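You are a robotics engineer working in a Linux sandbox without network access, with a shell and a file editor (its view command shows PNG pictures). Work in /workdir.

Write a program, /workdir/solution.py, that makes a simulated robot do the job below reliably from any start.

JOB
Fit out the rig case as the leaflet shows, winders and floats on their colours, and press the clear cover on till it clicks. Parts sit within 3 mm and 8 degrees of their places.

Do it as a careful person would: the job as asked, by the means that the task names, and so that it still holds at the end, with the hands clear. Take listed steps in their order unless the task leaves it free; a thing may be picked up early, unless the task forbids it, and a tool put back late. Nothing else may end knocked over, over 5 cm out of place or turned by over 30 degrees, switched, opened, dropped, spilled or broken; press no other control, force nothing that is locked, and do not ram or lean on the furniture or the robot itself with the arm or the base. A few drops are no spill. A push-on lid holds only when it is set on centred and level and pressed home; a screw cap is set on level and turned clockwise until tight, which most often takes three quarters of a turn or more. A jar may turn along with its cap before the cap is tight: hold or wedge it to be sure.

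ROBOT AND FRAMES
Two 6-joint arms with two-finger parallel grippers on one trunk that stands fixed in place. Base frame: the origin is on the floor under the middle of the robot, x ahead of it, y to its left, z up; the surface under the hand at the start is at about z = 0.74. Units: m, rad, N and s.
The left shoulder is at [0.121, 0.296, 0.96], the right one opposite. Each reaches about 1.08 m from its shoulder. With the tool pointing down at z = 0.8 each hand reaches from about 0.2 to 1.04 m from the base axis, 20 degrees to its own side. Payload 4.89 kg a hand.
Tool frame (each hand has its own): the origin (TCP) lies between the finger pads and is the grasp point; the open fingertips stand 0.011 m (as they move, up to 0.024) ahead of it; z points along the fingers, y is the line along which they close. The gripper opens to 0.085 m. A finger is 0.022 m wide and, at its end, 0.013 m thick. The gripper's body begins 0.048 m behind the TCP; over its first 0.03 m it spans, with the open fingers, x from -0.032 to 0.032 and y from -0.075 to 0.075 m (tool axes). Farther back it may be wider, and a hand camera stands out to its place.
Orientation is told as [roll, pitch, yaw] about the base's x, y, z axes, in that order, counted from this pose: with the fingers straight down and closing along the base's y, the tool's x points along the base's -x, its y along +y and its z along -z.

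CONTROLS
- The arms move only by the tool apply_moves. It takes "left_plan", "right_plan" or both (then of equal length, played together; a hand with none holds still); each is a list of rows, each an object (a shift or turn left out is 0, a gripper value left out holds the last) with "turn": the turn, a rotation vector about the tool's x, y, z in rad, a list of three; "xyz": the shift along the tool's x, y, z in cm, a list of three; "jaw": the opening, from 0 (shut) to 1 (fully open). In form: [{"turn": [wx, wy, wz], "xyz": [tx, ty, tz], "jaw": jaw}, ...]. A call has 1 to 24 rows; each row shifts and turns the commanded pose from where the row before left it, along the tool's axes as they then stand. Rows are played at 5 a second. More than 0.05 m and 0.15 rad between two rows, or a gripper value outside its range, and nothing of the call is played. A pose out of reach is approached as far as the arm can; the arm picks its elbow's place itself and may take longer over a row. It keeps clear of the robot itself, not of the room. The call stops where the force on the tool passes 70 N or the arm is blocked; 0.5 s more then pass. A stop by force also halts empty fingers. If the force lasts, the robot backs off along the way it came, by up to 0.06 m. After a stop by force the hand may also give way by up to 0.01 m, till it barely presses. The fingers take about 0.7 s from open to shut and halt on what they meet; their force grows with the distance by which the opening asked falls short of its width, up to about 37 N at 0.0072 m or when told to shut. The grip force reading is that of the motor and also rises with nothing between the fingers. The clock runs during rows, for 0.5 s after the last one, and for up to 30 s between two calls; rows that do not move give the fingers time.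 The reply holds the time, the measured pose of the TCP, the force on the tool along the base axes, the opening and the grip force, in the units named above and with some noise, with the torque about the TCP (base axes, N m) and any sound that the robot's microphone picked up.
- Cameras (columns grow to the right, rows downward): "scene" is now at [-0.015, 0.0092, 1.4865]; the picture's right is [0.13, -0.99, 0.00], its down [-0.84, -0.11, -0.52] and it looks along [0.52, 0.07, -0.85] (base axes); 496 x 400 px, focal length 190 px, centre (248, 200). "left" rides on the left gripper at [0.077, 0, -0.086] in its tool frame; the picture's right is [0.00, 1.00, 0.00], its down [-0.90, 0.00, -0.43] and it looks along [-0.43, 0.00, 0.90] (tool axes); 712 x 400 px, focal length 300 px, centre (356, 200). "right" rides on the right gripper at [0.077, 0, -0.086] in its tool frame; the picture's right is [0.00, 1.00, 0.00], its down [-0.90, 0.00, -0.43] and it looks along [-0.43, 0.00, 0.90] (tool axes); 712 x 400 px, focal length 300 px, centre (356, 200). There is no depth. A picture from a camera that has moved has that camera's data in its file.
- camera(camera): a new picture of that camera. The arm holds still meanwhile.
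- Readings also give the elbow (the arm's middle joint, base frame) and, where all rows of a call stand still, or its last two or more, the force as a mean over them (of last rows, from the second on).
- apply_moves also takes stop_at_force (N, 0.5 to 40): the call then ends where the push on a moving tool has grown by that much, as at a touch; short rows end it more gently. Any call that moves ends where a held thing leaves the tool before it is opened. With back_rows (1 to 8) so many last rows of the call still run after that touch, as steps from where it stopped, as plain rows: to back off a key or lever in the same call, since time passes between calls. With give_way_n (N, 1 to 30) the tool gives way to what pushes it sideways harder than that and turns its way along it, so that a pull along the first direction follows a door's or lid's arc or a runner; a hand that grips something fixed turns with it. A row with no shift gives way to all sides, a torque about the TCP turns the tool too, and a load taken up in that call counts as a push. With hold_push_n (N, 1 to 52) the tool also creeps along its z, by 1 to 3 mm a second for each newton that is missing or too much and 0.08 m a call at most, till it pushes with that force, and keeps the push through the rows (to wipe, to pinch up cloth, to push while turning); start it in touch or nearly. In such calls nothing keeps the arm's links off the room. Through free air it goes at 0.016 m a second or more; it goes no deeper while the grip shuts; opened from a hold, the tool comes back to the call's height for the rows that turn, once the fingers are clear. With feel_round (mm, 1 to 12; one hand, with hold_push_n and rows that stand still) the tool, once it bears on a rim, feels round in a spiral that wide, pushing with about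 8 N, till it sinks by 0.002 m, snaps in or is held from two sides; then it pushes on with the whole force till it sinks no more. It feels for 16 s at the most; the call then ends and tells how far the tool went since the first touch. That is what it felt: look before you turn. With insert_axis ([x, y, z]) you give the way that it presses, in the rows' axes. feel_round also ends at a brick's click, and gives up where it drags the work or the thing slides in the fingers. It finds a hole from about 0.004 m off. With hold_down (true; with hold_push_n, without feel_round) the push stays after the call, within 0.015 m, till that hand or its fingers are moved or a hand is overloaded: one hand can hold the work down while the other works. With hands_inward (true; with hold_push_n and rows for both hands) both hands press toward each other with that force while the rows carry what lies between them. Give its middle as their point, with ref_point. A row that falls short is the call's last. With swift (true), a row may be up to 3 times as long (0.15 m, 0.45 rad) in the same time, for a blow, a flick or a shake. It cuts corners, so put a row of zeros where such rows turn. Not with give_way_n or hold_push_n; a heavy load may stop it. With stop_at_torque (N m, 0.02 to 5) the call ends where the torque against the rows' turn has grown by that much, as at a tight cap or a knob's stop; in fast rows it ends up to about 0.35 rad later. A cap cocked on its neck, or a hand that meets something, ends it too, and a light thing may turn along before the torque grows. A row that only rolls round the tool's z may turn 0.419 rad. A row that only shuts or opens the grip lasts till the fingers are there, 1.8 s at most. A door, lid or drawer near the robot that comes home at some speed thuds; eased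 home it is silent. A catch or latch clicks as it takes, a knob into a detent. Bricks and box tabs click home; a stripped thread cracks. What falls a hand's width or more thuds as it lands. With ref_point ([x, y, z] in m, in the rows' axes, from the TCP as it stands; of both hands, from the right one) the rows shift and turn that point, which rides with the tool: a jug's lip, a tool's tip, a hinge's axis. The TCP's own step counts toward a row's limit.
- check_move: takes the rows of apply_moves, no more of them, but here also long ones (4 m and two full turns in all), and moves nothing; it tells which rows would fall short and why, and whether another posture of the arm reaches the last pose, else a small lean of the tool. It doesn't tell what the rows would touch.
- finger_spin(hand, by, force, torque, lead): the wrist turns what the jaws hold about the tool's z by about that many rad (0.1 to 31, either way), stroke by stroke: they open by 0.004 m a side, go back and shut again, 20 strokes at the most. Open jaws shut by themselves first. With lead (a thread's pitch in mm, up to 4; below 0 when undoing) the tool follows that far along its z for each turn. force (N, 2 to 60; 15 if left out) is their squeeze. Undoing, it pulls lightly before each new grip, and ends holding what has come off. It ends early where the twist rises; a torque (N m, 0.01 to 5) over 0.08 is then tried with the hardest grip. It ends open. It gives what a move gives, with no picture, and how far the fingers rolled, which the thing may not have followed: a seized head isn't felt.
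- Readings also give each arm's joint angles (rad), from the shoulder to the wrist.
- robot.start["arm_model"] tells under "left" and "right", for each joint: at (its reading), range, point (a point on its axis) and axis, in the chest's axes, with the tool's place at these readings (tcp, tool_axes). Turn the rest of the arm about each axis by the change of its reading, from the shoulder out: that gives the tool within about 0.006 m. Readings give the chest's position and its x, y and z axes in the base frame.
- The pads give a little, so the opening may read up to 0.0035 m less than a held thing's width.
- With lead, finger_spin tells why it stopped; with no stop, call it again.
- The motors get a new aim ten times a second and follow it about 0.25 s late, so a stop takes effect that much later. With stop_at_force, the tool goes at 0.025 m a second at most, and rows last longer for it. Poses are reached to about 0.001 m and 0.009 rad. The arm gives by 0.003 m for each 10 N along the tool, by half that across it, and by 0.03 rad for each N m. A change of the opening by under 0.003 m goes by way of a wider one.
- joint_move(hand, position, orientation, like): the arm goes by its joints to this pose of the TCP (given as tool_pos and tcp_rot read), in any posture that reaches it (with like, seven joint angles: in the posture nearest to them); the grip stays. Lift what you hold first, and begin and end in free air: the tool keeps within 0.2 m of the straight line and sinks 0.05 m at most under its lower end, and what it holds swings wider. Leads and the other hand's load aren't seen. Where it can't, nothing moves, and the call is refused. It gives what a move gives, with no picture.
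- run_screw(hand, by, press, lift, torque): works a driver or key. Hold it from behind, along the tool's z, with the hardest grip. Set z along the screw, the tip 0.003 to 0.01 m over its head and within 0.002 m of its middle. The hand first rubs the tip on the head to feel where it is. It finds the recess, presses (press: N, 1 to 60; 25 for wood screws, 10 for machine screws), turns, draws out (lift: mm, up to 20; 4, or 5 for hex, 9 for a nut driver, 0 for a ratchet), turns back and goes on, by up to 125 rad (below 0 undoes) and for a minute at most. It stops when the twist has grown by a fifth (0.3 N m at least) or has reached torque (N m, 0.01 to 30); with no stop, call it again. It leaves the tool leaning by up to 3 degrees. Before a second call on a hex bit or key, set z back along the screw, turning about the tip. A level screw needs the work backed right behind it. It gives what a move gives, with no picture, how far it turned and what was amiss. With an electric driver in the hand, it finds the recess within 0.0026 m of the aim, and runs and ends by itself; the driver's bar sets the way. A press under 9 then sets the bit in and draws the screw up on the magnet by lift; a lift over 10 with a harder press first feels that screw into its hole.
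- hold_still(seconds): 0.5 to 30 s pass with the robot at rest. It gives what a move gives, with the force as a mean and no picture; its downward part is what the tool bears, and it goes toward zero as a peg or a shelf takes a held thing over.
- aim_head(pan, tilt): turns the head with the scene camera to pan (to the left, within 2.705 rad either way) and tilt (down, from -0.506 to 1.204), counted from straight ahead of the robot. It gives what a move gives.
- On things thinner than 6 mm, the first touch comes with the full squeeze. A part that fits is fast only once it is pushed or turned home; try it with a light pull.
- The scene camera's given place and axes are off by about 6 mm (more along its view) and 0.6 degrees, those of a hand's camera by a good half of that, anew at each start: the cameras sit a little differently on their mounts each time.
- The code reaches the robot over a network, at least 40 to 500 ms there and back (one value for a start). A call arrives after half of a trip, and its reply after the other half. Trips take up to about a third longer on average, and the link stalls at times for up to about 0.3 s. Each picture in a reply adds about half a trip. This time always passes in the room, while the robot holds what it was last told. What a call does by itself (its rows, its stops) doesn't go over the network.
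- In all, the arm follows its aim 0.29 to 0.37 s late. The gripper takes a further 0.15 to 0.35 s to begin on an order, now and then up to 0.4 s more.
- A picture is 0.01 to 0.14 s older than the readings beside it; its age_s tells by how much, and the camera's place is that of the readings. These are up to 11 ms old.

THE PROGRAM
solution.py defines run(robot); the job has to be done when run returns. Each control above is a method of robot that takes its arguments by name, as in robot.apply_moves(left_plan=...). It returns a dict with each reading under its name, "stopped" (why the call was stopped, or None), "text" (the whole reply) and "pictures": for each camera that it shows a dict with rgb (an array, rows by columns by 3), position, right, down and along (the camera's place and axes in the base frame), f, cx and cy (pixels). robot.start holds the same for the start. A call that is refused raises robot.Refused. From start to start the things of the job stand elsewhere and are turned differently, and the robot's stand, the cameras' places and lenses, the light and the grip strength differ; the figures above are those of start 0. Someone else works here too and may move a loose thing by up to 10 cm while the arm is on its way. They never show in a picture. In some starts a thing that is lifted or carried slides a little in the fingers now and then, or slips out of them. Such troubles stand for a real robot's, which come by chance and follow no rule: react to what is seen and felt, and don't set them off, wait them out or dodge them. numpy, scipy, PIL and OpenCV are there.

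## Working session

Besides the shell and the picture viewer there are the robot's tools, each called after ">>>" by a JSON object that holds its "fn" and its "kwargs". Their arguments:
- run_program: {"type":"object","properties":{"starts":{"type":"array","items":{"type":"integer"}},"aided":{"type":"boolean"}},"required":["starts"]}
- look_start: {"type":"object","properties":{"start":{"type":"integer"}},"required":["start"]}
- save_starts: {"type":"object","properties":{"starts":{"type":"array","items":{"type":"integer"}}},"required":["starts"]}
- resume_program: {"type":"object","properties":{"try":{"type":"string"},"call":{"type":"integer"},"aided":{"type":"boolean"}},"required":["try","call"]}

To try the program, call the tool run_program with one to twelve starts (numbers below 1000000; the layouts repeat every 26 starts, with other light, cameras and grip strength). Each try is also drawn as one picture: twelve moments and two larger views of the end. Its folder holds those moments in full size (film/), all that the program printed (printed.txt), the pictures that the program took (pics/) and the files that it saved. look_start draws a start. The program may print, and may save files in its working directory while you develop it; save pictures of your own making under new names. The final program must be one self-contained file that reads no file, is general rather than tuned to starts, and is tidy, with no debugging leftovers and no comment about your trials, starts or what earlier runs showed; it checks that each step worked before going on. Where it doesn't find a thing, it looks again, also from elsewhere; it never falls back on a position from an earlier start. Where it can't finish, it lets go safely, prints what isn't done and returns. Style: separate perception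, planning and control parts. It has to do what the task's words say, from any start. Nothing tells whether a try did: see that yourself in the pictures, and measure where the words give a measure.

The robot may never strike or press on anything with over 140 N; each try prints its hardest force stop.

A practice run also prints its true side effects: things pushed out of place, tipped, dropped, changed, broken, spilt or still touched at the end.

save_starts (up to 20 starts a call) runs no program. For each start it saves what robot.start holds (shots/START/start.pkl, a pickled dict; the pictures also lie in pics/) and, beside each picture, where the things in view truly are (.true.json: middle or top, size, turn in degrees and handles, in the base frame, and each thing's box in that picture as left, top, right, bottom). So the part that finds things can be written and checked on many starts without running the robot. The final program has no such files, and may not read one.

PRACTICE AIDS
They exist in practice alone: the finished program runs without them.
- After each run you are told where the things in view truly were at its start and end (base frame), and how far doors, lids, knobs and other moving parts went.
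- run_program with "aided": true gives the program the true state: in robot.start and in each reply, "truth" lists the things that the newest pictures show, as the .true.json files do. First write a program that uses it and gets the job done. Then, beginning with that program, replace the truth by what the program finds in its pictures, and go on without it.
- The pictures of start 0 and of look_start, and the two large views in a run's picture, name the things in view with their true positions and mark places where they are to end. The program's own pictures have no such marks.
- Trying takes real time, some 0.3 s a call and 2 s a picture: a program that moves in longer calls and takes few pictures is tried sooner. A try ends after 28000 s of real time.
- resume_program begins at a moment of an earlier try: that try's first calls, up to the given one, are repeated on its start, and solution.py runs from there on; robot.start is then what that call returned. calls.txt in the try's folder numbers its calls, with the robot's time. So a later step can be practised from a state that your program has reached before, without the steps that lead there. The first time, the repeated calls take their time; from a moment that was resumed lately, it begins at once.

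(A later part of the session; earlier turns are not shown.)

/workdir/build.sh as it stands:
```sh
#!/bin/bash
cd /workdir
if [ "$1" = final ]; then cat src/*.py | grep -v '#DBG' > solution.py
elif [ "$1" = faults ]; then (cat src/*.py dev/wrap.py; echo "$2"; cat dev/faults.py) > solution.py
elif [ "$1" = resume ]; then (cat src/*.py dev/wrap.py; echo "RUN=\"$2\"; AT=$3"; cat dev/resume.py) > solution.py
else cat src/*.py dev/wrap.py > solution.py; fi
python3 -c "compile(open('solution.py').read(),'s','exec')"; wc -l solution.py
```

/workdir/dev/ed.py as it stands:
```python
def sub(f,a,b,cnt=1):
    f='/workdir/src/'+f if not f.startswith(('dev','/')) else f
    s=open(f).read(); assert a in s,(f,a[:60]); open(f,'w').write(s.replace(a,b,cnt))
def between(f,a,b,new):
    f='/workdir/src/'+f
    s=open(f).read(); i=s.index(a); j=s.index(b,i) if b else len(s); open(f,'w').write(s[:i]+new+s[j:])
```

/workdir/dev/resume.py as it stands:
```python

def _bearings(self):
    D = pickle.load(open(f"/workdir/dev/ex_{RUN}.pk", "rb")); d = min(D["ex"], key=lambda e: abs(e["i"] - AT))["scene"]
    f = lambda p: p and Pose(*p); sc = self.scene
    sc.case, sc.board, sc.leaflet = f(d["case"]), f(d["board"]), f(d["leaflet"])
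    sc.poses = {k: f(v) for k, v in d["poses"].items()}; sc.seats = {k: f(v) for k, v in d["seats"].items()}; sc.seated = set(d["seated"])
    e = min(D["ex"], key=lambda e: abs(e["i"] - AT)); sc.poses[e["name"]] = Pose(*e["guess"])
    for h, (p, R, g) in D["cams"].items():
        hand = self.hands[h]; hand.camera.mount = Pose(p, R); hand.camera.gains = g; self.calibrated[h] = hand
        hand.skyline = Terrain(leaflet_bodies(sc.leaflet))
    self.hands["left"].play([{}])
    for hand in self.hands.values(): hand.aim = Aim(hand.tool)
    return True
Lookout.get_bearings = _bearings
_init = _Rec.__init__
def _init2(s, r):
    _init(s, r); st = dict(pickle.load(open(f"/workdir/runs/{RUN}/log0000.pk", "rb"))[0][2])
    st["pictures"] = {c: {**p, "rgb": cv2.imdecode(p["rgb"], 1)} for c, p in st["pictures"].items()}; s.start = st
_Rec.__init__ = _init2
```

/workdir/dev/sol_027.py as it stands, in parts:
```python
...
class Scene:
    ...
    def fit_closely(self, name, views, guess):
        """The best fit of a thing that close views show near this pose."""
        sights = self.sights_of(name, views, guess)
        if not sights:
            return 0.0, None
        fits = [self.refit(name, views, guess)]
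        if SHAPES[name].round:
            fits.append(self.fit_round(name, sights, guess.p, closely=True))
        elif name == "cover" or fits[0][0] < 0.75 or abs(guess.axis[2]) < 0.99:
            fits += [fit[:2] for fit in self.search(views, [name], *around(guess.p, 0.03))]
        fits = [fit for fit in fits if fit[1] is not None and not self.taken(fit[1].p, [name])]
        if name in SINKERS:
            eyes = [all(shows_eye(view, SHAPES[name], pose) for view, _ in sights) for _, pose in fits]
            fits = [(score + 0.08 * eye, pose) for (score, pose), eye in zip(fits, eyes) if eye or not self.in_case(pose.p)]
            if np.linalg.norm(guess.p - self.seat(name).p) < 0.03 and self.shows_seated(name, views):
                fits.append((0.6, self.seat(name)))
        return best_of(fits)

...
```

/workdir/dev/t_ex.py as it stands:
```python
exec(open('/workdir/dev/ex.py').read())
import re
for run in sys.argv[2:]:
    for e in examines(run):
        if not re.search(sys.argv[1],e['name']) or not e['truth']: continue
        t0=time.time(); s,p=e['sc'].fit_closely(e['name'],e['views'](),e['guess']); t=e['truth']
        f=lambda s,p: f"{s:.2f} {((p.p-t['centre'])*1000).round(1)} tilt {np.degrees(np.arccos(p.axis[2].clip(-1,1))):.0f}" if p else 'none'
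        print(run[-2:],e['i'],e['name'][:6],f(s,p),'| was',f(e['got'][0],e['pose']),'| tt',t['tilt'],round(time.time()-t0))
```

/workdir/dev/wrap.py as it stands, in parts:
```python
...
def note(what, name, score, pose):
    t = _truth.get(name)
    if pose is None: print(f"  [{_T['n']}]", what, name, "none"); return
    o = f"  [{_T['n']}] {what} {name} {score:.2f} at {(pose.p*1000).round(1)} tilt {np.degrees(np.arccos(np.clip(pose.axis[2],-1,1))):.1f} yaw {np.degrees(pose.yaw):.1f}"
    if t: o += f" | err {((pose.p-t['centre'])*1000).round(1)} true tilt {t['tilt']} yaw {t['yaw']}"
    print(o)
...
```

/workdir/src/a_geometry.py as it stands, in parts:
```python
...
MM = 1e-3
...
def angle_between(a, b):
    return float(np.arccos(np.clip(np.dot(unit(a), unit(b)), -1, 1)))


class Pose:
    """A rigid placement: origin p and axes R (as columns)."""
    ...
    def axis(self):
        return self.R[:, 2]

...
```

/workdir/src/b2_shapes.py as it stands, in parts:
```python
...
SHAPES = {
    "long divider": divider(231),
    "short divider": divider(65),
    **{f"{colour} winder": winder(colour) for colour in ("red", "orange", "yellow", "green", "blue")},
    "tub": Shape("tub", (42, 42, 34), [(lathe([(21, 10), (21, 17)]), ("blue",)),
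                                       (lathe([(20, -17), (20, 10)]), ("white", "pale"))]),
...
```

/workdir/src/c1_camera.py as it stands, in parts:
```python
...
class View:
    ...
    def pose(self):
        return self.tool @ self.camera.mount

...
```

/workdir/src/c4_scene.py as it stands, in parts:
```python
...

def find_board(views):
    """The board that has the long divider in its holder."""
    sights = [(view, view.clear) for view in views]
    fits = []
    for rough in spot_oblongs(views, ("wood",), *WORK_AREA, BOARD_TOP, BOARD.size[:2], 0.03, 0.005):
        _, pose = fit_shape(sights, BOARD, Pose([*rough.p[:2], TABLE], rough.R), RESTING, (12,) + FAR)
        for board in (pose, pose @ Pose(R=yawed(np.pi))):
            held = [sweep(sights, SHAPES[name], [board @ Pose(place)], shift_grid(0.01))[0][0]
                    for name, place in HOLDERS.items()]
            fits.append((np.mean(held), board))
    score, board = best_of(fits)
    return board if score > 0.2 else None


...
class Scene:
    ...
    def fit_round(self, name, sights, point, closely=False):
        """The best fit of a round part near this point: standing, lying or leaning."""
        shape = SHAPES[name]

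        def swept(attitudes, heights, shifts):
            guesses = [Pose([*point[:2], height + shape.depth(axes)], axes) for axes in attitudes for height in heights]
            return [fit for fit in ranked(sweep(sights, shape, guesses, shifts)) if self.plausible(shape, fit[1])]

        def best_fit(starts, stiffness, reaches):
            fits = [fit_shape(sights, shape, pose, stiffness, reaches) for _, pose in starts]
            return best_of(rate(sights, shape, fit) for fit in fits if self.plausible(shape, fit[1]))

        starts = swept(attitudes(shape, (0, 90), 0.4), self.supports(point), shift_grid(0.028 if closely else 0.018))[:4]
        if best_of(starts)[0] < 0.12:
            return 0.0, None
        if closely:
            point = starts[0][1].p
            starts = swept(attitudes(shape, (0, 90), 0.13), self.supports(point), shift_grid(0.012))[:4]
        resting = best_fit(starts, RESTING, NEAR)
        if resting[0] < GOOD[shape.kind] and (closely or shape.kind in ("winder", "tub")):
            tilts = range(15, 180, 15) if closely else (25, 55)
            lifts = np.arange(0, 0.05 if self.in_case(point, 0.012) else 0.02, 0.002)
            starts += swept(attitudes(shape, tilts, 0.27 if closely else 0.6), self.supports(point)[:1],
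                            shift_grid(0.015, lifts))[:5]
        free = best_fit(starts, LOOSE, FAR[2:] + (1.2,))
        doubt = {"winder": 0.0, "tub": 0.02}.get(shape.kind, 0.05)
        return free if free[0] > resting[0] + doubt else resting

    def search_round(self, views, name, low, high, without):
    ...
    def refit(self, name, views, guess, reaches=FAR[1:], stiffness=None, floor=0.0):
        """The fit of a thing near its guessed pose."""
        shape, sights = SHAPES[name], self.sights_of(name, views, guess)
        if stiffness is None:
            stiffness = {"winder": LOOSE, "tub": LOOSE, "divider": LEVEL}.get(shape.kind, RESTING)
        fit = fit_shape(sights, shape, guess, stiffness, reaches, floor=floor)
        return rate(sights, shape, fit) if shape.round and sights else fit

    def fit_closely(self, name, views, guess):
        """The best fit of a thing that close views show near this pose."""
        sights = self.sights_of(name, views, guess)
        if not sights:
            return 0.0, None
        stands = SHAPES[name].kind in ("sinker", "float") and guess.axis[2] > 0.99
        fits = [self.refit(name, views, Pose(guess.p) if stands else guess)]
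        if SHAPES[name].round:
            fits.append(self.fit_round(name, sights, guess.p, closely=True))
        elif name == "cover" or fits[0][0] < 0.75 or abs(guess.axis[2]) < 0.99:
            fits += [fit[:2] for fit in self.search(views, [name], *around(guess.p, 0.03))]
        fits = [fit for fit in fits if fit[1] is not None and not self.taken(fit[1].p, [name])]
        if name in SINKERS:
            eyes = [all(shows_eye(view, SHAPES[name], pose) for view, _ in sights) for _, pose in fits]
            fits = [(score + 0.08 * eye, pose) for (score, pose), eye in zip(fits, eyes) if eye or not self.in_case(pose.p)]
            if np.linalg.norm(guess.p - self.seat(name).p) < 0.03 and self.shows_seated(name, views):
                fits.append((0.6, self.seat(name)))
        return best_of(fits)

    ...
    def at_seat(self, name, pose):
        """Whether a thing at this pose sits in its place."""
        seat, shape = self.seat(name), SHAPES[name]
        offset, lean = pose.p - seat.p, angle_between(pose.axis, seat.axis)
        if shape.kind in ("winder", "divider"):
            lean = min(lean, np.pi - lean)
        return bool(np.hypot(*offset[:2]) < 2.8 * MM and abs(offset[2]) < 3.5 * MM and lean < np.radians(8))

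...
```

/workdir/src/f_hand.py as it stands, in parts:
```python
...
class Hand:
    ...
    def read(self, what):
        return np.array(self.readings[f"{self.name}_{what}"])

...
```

```bash
cd /workdir; ls runs/029_start250; grep -v "^left_\|^right_" runs/029_start250/log.txt | awk '/examine medium sinker/{f=1} /examine large sinker/{f=0} f' | grep -v "^  \[[0-9]*\] case\|rival" | sed -E 's/ +/ /g; s/true tilt/tt/' | cut -c1-140; echo; grep -v "^left_\|^right_" runs/029_start253/log.txt | awk '/examine white float/{f=1} /seated\? long/{f=0} f' | grep -v "^  \[[0-9]*\] case\|rival" | sed -E 's/ +/ /g; s/true tilt/tt/' | cut -c1-140 | tail -32
```

```text
calls.txt
film
film.png
log.txt
log0000.pk
log0150.pk
log0300.pk
log0450.pk
log0600.pk
pics
printed.txt
solution.py
 [405] examine medium sinker 0.76 at [317.8 161.1 766.5] tilt 3.5 yaw -27.3 | err [-0.2 -0.9 -2.5] tt 0 yaw 76.0
 plan right 3.4 0.0 refused 0
 [411] confirm medium sinker 0.43 at [318. 161.1 766.5] tilt 3.5 yaw -4.9 | err [-0. -0.9 -2.5] tt 0 yaw 76.0
 width 0.0181 0.018000000000000002 28.6
 [415] gripped medium sinker 0.00 at [317.6 161.1 766.5] tilt 3.5 yaw 62.8 | err [-0.4 -0.9 -2.5] tt 0 yaw 76.0
 [416] lost medium sinker 0.00 at [316.7 161.7 875.5] tilt 176.7 yaw -117.3 | err [-42.3 1.7 117.5] tt 90 yaw -42.0
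medium sinker: it slipped out of the fingers
 [423] examine medium sinker 0.26 at [324. 127.5 774. ] tilt 17.1 yaw -117.1 | err [-100. 25.5 16. ] tt 90 yaw 138.0
 [432] sighted medium sinker 0.63 at [423.8 102.1 758. ] tilt 90.0 yaw 103.8 | err [-0.2 0.1 -0. ] tt 90 yaw 138.0
 [438] examine medium sinker 0.74 at [424.2 101.7 758. ] tilt 90.0 yaw 122.9 | err [ 0.2 -0.3 0. ] tt 90 yaw 138.0
 plan right 31.1 0.0 refused 0
 drag [ 0.17 0.26 -0.64] [ -7.65 -18.48 0. ]
 dragged [ -7.83 -17.44 -0.64] [0. 1.3 3.1]
 [453] examine medium sinker 0.76 at [416.5 85.2 758. ] tilt 90.0 yaw -166.5 | err [0.5 0.2 0. ] tt 90 yaw 139.0
 plan right 11.2 7.333333333333333 refused 0
 [459] confirm medium sinker 0.60 at [416.7 85.3 758. ] tilt 90.0 yaw 174.9 | err [0.7 0.3 0. ] tt 90 yaw 139.0
 width 0.0392 0.04 28.4
 [463] gripped medium sinker 0.00 at [416.2 84.9 758. ] tilt 90.0 yaw -131.1 | err [ 0.2 -0.1 -0. ] tt 90 yaw 139.0
 set down False [-0.36 0.86 0.2 ]
 [476] examine medium sinker 0.74 at [259.8 51.4 758. ] tilt 90.0 yaw 115.4 | err [-0.2 -0.6 -0. ] tt 90 yaw -150.0
 plan right 11.0 2.5 refused 1
 plan right 13.6 2.5 refused 2
 plan left 12.9 3.0 refused 0
 [500] confirm medium sinker 0.57 at [259.5 51.4 758. ] tilt 90.0 yaw 113.5 | err [-0.5 -0.6 -0. ] tt 90 yaw -150.0
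medium sinker: the left arm fell short of its way
 [508] examine medium sinker 0.76 at [259.9 51.5 758. ] tilt 90.0 yaw 119.2 | err [-0.1 -0.5 -0. ] tt 90 yaw -150.0
 plan left 12.8 3.0 refused 0
 [514] confirm medium sinker 0.54 at [259.9 50.9 758. ] tilt 90.0 yaw 124.0 | err [-0.1 -1.1 -0. ] tt 90 yaw -150.0
 width 0.0178 0.018000000000000002 29.2
 [519] gripped medium sinker 0.00 at [259.4 51.2 758. ] tilt 90.0 yaw 120.2 | err [ 0.4 -0.8 0. ] tt 90 yaw -150.0
 [520] STOP stopped in row 7 (left hand): the held thing left the tool; the commanded pose is now the measured one
 [520] lost medium sinker 0.00 at [257.4 56.1 859.8] tilt 147.0 yaw 120.1 | err [ 2.4 5.1 101.8] tt 90 yaw -147.0
medium sinker: it slipped out of the fingers
 [527] examine medium sinker 0.86 at [254.7 51.3 758. ] tilt 90.0 yaw -152.1 | err [-0.3 0.3 -0. ] tt 90 yaw -147.0
 plan left 12.9 3.0 refused 0
 [533] confirm medium sinker 0.57 at [253.9 51.9 758. ] tilt 90.0 yaw 124.2 | err [-1.1 0.9 -0. ] tt 90 yaw -147.0
 width 0.0182 0.018000000000000002 28.6
 [537] gripped medium sinker 0.00 at [255.5 51.8 758. ] tilt 90.0 yaw 122.5 | err [-0.5 -0.2 -0. ] tt 90 yaw -147.0
 set down False [ 2.1 -0.64 0.1 ]
 [550] examine medium sinker 0.86 at [252. 49.1 769. ] tilt 0.0 yaw 18.5 | err [-0. -0.9 -0. ] tt 0 yaw -164.0
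 plan left 3.3 0.0 refused 0
 [556] confirm medium sinker 0.66 at [252. 49.3 769. ] tilt 0.0 yaw 43.8 | err [ 0. -0.7 -0. ] tt 0 yaw -164.0
 width 0.0176 0.018000000000000002 28.8
 [561] gripped medium sinker 0.00 at [251.7 48.8 769. ] tilt 0.0 yaw -41.5 | err [ 0.7 -0.2 0. ] tt 1 yaw -164.0
 [564] held medium sinker 0.00 at [249.7 -86.5 852.5] tilt 0.2 yaw -92.3 | err [-0.3 -0.5 0.5] tt 1 yaw 145.0
 [567] held medium sinker 0.00 at [250.2 -85.4 787.1] tilt 0.2 yaw -92.3 | err [ 0.2 -0.4 0.1] tt 1 yaw 145.0
 thread True [0. 0. 0.] [-0.04 0.62 0.3 ] [ 0.3 -0.3 -1.2]
 eye medium sinker [True]

 [457] examine white float 0.75 at [462.4 274.3 768.6] tilt 2.2 yaw -3.7 | err [0.4 0.3 1.6] tt 0 yaw 27.0
 plan left 5.1 0.0 refused 0
 [463] confirm white float 0.58 at [462.4 274.2 768.6] tilt 2.2 yaw 13.2 | err [0.4 0.2 1.6] tt 0 yaw 27.0
 width 0.0247 0.025 27.6
 [467] gripped white float 0.00 at [462.2 275.1 768.5] tilt 2.2 yaw 11.3 | err [0.2 0.1 1.5] tt 2 yaw 27.0
 [471] held white float 0.00 at [ 359.1 -376.9 859.3] tilt 0.1 yaw -43.6 | err [ 0.1 -0.9 3.3] tt 2 yaw -31.0
 [474] held white float 0.00 at [ 357.5 -376.8 789.9] tilt 0.2 yaw -43.1 | err [ 0.5 -0.8 2.9] tt 2 yaw -31.0
 thread False [0. 0. 0.] [ 0.46 -0.39 14.1 ] [ 0.3 0.1 -0.2]
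 thread False [ 0.04 -1.2 0. ] [ 0.02 0.11 14. ] [ 1. 0.8 -0.4]
 thread False [1.2 0.04 0. ] [-0.04 -0.63 3. ] [-0.8 -0.8 1.3]
 thread False [-0.04 1.2 0. ] [-0.11 0.11 3. ] [ 0.3 -1.1 1. ]
 [501] examine white float 0.67 at [ 357.2 -375. 772. ] tilt 0.0 yaw 5.9 | err [ 0.2 -0. 0. ] tt 0 yaw -31.0
white float: it isn't in its place
 [507] examine white float 0.77 at [ 356.9 -375.1 774.4] tilt 2.3 yaw -4.0 | err [-0.1 -0.1 2.4] tt 0 yaw -31.0
```

```bash
cd /workdir && grep -v "^left_\|^right_" runs/029_start253/log.txt | awk '/\[467\] gripped/{f=1} /seated\? long/{f=0} f' | sed -E 's/ +/ /g; s/true tilt/tt/' | cut -c1-140 | tail -32; python3 - <<'E'
import glob,re,numpy as np
E=[]
for d in sorted(glob.glob('runs/02[79]*')):
    L=open(d+'/log.txt').read().split('\n')
    for i,l in enumerate(L):
        m=re.match(r'\s+\[(\d+)\] (case) (.*) (\d.\d\d) at \[(.*)\] tilt (\S+) yaw (\S+) \| err \[(.*)\] true tilt (\S+) yaw (\S+)',l)
        if not m: continue
        e=np.array(m[8].split(),float); dy=(float(m[7])-float(m[10])+180)%360-180
        E.append((np.hypot(*e[:2]),dy,float(m[4])))
        if np.hypot(*e[:2])>1.8 or abs(dy)>1.2: print(d[5:],m[1],m[4],e,round(dy,1),L[i+1][:40])
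E=np.array(E); print(len(E),np.percentile(E[:,0],[50,90,99]),np.percentile(E[:,2],[1,10,50]))
E
```

```text
 [467] gripped white float 0.00 at [462.2 275.1 768.5] tilt 2.2 yaw 11.3 | err [0.2 0.1 1.5] tt 2 yaw 27.0
 [471] held white float 0.00 at [ 359.1 -376.9 859.3] tilt 0.1 yaw -43.6 | err [ 0.1 -0.9 3.3] tt 2 yaw -31.0
 [472] case case 0.59 at [ 393.1 -284.4 740. ] tilt 0.0 yaw -88.2 | err [ -0.9 0.6 -12. ] tt 0 yaw -88.0
 [474] held white float 0.00 at [ 357.5 -376.8 789.9] tilt 0.2 yaw -43.1 | err [ 0.5 -0.8 2.9] tt 2 yaw -31.0
 [475] case case 0.37 at [ 394.3 -285.2 740. ] tilt 0.0 yaw -89.1 | err [ 0.3 -0.2 -12. ] tt 0 yaw -88.0
 thread False [0. 0. 0.] [ 0.46 -0.39 14.1 ] [ 0.3 0.1 -0.2]
 thread False [ 0.04 -1.2 0. ] [ 0.02 0.11 14. ] [ 1. 0.8 -0.4]
 thread False [1.2 0.04 0. ] [-0.04 -0.63 3. ] [-0.8 -0.8 1.3]
 thread False [-0.04 1.2 0. ] [-0.11 0.11 3. ] [ 0.3 -1.1 1. ]
 [495] case case 0.47 at [ 391.9 -283. 740. ] tilt 0.0 yaw -89.1 | err [ -1.1 0. -12. ] tt 0 yaw -89.0
 [501] case case 0.54 at [ 391.6 -284.4 740. ] tilt 0.0 yaw -89.2 | err [ -1.4 -1.4 -12. ] tt 0 yaw -89.0
 [501] examine white float 0.67 at [ 357.2 -375. 772. ] tilt 0.0 yaw 5.9 | err [ 0.2 -0. 0. ] tt 0 yaw -31.0
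white float: it isn't in its place
 [507] case case 0.53 at [ 391.7 -284.3 740. ] tilt 0.0 yaw -89.1 | err [ -1.3 -1.3 -12. ] tt 0 yaw -89.0
 [507] examine white float 0.77 at [ 356.9 -375.1 774.4] tilt 2.3 yaw -4.0 | err [-0.1 -0.1 2.4] tt 0 yaw -31.0
 [513] case case 0.69 at [ 392.7 -282.8 740. ] tilt 0.0 yaw -89.1 | err [ -0.3 0.2 -12. ] tt 0 yaw -89.0
027_start210 354 0.17 [  2.9   1.2 -12. ] 1.3    thread True [0. 0. 0.] [ 0.27 -0.02 -
027_start211 371 0.33 [ -2.2  -0.4 -12. ] -0.2    thread True [0. 0. 0.] [ 0.07 -0.46 -
027_start211 378 0.64 [ -1.7   1.1 -12. ] -0.2    eye small sinker [True]
027_start211 485 0.43 [ -1.9  -0.8 -12. ] -0.1   [486] held white float 0.00 at [ 364.6
027_start211 487 0.27 [ -1.4  -1.2 -12. ] -0.6    thread False [0. 0. 0.] [ 0.17 -0.1  
027_start212 427 0.22 [  1.2   1.6 -12. ] 0.5    thread True [0. 0. 0.] [0.01 0.09 0.5
027_start212 534 0.35 [ -2.6   0.7 -12. ] 0.3    thread True [0. 0. 0.] [-0.22 -0.06  
027_start212 541 0.37 [ -2.1   0.2 -12. ] 0.3   [541] seated? white float 0.63 at [ 39
027_start213 565 0.33 [  0.7   2.4 -12. ] -0.6   [572] case case 0.44 at [ 294.1 -237.7
027_start216 490 0.59 [  0.7   2.  -12. ] 0.0    thread False [0. 0. 0.] [ 0.45 -0.29 
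027_start216 512 0.65 [  0.2   1.8 -12. ] -0.1   [512] seated? white float 0.53 at [ 49
027_start216 528 0.58 [ -0.7  -2.2 -12. ] 0.1    eye small sinker [True, True]
029_start246 348 0.33 [ -1.4   2.1 -12. ] -0.1    thread True [0. 0. 0.] [ 0.37 -0.09  
029_start246 355 0.63 [ -0.6   1.8 -12. ] -0.1    eye small sinker [True]
029_start249 654 0.52 [ -0.3  -2.1 -12. ] 0.1    eye small sinker [True, False]
029_start251 511 0.45 [  0.6  -1.7 -12. ] -0.3    thread True [0. 0. 0.] [-0.38  0.76 -
029_start253 386 0.55 [ -1.8   0.1 -12. ] 0.4    thread True [0. 0. 0.] [ 0.44 -0.41 -
029_start253 501 0.54 [ -1.4  -1.4 -12. ] -0.2   [501] examine white float 0.67 at [ 35
029_start253 507 0.53 [ -1.3  -1.3 -12. ] -0.1   [507] examine white float 0.77 at [ 35
915 [0.4472136  0.85205148 2.05641381] [0.27 0.57 0.89]
```

```bash
cd /workdir && python3 - <<'E'
exec(open('dev/ed.py').read())
sub('c4_scene.py','''        stands = SHAPES[name].kind in ("sinker", "float") and guess.axis[2] > 0.99
        fits = [self.refit(name, views, Pose(guess.p) if stands else guess)]
''','''        fits = [self.refit(name, views, guess)]
''')
sub('c4_scene.py','''        doubt = {"winder": 0.0, "tub": 0.02}.get(shape.kind, 0.05)
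        return free if free[0] > resting[0] + doubt else resting
''','''        if free[0] <= resting[0] + {"winder": 0.0, "tub": 0.02}.get(shape.kind, 0.05):
            return resting
        rests = shape.kind in ("sinker", "float") and resting[1] and alike(free[1], resting[1], 4.5 * MM)
        return (free[0], resting[1]) if rests else free
''')
sub('c4_scene.py','''def find_board(views):''','''def alike(pose, other, distance):
    return np.linalg.norm(pose.p - other.p) < distance and angle_between(pose.axis, other.axis) < np.radians(8)


def find_board(views):''')
sub('c4_scene.py','''        """Whether a thing at this pose sits in its place."""''','''        """Whether a thing at this pose sits in its place. Its holder leaves it less play than is allowed here."""''')
sub('c4_scene.py','''        return bool(np.hypot(*offset[:2]) < 2.8 * MM and abs(offset[2]) < 3.5 * MM and lean < np.radians(8))''','''        return bool(np.hypot(*offset[:2]) < (4.5 if shape.round else 2.8) * MM
                    and abs(offset[2]) < 3.5 * MM and lean < np.radians(8))''')
E
cat src/a_geometry.py; timeout 550 python3 dev/t_ex.py "sinker|float" 024_start173 023_start180 021_start129 | cut -c1-120
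```

```text
import functools
import itertools

import cv2
import numpy as np
from scipy.spatial.transform import Rotation

MM = 1e-3
UP = np.array([0.0, 0.0, 1.0])
TOOL_DOWN = np.diag([-1.0, 1.0, -1.0])
HANDS = ("left", "right")


# ---------------------------------------------------------------- geometry

def unit(v):
    v = np.asarray(v, float)
    return v / np.maximum(np.linalg.norm(v, axis=-1, keepdims=True), 1e-12)


def wrap(angle):
    return (angle + np.pi) % (2 * np.pi) - np.pi


def turn(vector):
    """Rotation matrix (or a stack of them) of a rotation vector."""
    return Rotation.from_rotvec(vector).as_matrix()


def turn_vector(matrix):
    return Rotation.from_matrix(matrix).as_rotvec()


def yawed(angle):
    return turn(np.multiply.outer(angle, UP))


def swing(source, target):
    """Rotation vector of the shortest turn from one direction to another."""
    axis = np.cross(source, target)
    sine = np.linalg.norm(axis)
    if sine < 1e-9:
        if np.dot(source, target) > 0:
            return np.zeros(3)
        return np.pi * unit(np.cross(source, np.eye(3)[np.argmin(np.abs(source))]))
    return axis / sine * np.arctan2(sine, np.dot(source, target))


def angle_between(a, b):
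    return float(np.arccos(np.clip(np.dot(unit(a), unit(b)), -1, 1)))


class Pose:
    """A rigid placement: origin p and axes R (as columns)."""

    def __init__(self, p=(0, 0, 0), R=None):
        self.p = np.array(p, float)
        self.R = np.eye(3) if R is None else np.array(R, float)

    def __matmul__(self, other):
        return Pose(self.p + self.R @ other.p, self.R @ other.R)

    def inverse(self):
        return Pose(-self.R.T @ self.p, self.R.T)

    def outward(self, points):
        """Own coordinates to outer ones."""
        return np.asarray(points) @ self.R.T + self.p

    def inward(self, points):
        return (np.asarray(points) - self.p) @ self.R

    def shifted(self, shift):
        return Pose(self.p + shift, self.R)

    def nudged(self, step):
        """Shifted by step[:3] and turned about its origin by step[3:]."""
        return Pose(self.p + step[:3], turn(step[3:]) @ self.R)

    def step_to(self, other):
        """The step that nudges this pose onto the other."""
        return np.r_[other.p - self.p, turn_vector(other.R @ self.R.T)]

    @property
    def axis(self):
        return self.R[:, 2]

    @property
    def yaw(self):
        return float(np.arctan2(self.R[1, 0], self.R[0, 0]))


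def level_pose(x, y, z, yaw):
    return Pose([x, y, z], yawed(yaw))
73 334 small  0.73 [-0.1 -0.2 -0. ] tilt 0 | was 0.64 [-0.1 -0.2 -0. ] tilt 0 | tt 0 0
73 358 medium none | was none | tt 90 0
73 367 medium 0.06 [-366.7  584.1   -0. ] tilt 90 | was none | tt 90 0
73 367 medium -0.00 [-387.3  557.7    0. ] tilt 90 | was none | tt 90 0
73 367 medium 0.00 [-387.3  556.9    0. ] tilt 90 | was none | tt 90 0
73 395 medium none | was none | tt 90 0
73 410 medium none | was none | tt 90 0
73 416 medium none | was none | tt 90 0
73 436 medium 0.64 [-0.1  0.6 -0. ] tilt 90 | was 0.56 [-0.1  0.6 -0. ] tilt 90 | tt 90 0
73 458 medium 0.75 [ 0.7 -0.3  0. ] tilt 90 | was 0.75 [ 0.7 -0.3  0. ] tilt 90 | tt 90 0
73 480 medium 0.79 [ 0.6  0.9 -0. ] tilt 0 | was 0.71 [ 0.9  0.5 -3.3] tilt 5 | tt 0 0
   eye medium sinker [True, True]
73 516 medium 0.60 [ 0.3 -1.   0. ] tilt 0 | was 0.44 [-0.4 -0.5 -0. ] tilt 156 | tt 0 2
   eye medium sinker [True, True]
73 522 medium 0.60 [ 0.2 -0.5  0. ] tilt 0 | was 0.42 [-0.3 -0.2  0.5] tilt 154 | tt 0 1
80 368 small  0.75 [ 0.5  0.5 -0. ] tilt 0 | was 0.67 [ 0.5  0.5 -0. ] tilt 0 | tt 0 0
80 398 medium 0.85 [-0.1  0.2 -0. ] tilt 0 | was 0.77 [-0.1  0.2 -0. ] tilt 0 | tt 0 0
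80 432 large  0.68 [ 0.  -0.1 -0. ] tilt 90 | was 0.60 [ 0.  -0.1 -0. ] tilt 90 | tt 90 0
80 449 large  0.13 [-105.3   83.1    0. ] tilt 90 | was 0.13 [-105.3   83.1    0. ] tilt 90 | tt 90 1
80 464 large  0.65 [0.9 0.2 0. ] tilt 90 | was 0.57 [0.9 0.2 0. ] tilt 90 | tt 90 0
80 470 large  0.65 [0.7 0.1 0. ] tilt 90 | was 0.57 [0.7 0.1 0. ] tilt 90 | tt 90 0
80 476 orange 0.84 [-0.4 -0.4  0. ] tilt 0 | was 0.84 [-0.6 -0.2  2.1] tilt 1 | tt 0 0
80 504 white  0.80 [1.2 0.1 0. ] tilt 0 | was 0.80 [ 0.9 -0.2  2.2] tilt 2 | tt 0 0
80 540 large  0.65 [0.8 0.5 0. ] tilt 90 | was 0.57 [0.8 0.5 0. ] tilt 90 | tt 90 0
80 552 large  0.64 [0.5 0.6 0. ] tilt 90 | was 0.56 [0.5 0.6 0. ] tilt 90 | tt 90 0
29 372 medium 0.79 [-0.3 -0.4 -0. ] tilt 0 | was 0.71 [-0.3 -0.4 -0. ] tilt 0 | tt 0 0
29 390 medium 0.80 [-0.2 -0.4  0. ] tilt 0 | was 0.72 [-0.2 -0.5 -3.3] tilt 5 | tt 0 0
29 411 medium none | was 0.49 [-23.2  25.8  10.5] tilt 13 | tt 90 1
29 429 medium none | was 0.47 [-24.   27.2  10.5] tilt 13 | tt 90 1
29 450 medium none | was 0.47 [ 3.8 -0.4  0. ] tilt 90 | tt 90 1
   eye medium sinker [False, False]
29 456 medium none | was 0.46 [ 4.2 -0.3  0. ] tilt 90 | tt 90 1
29 464 white  0.71 [0.6 0.2 0. ] tilt 0 | was 0.71 [0.4 0.3 2.1] tilt 1 | tt 0 0
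29 486 white  0.61 [-0.1 -0.7  0. ] tilt 0 | was 0.61 [-0.2 -0.8  2.7] tilt 6 | tt 6 1
   eye medium sinker [False, False]
29 502 medium 0.50 [ 4.  -0.6  0. ] tilt 90 | was 0.60 [-19.7 -14.3   5.9] tilt 20 | tt 90 1
   eye medium sinker [False, False]
29 518 medium none | was 0.60 [-19.6 -14.6   5.9] tilt 20 | tt 90 1
```

```bash
cd /workdir && ./build.sh && cp solution.py dev/sol_030.py
```

```text
2527 solution.py
```

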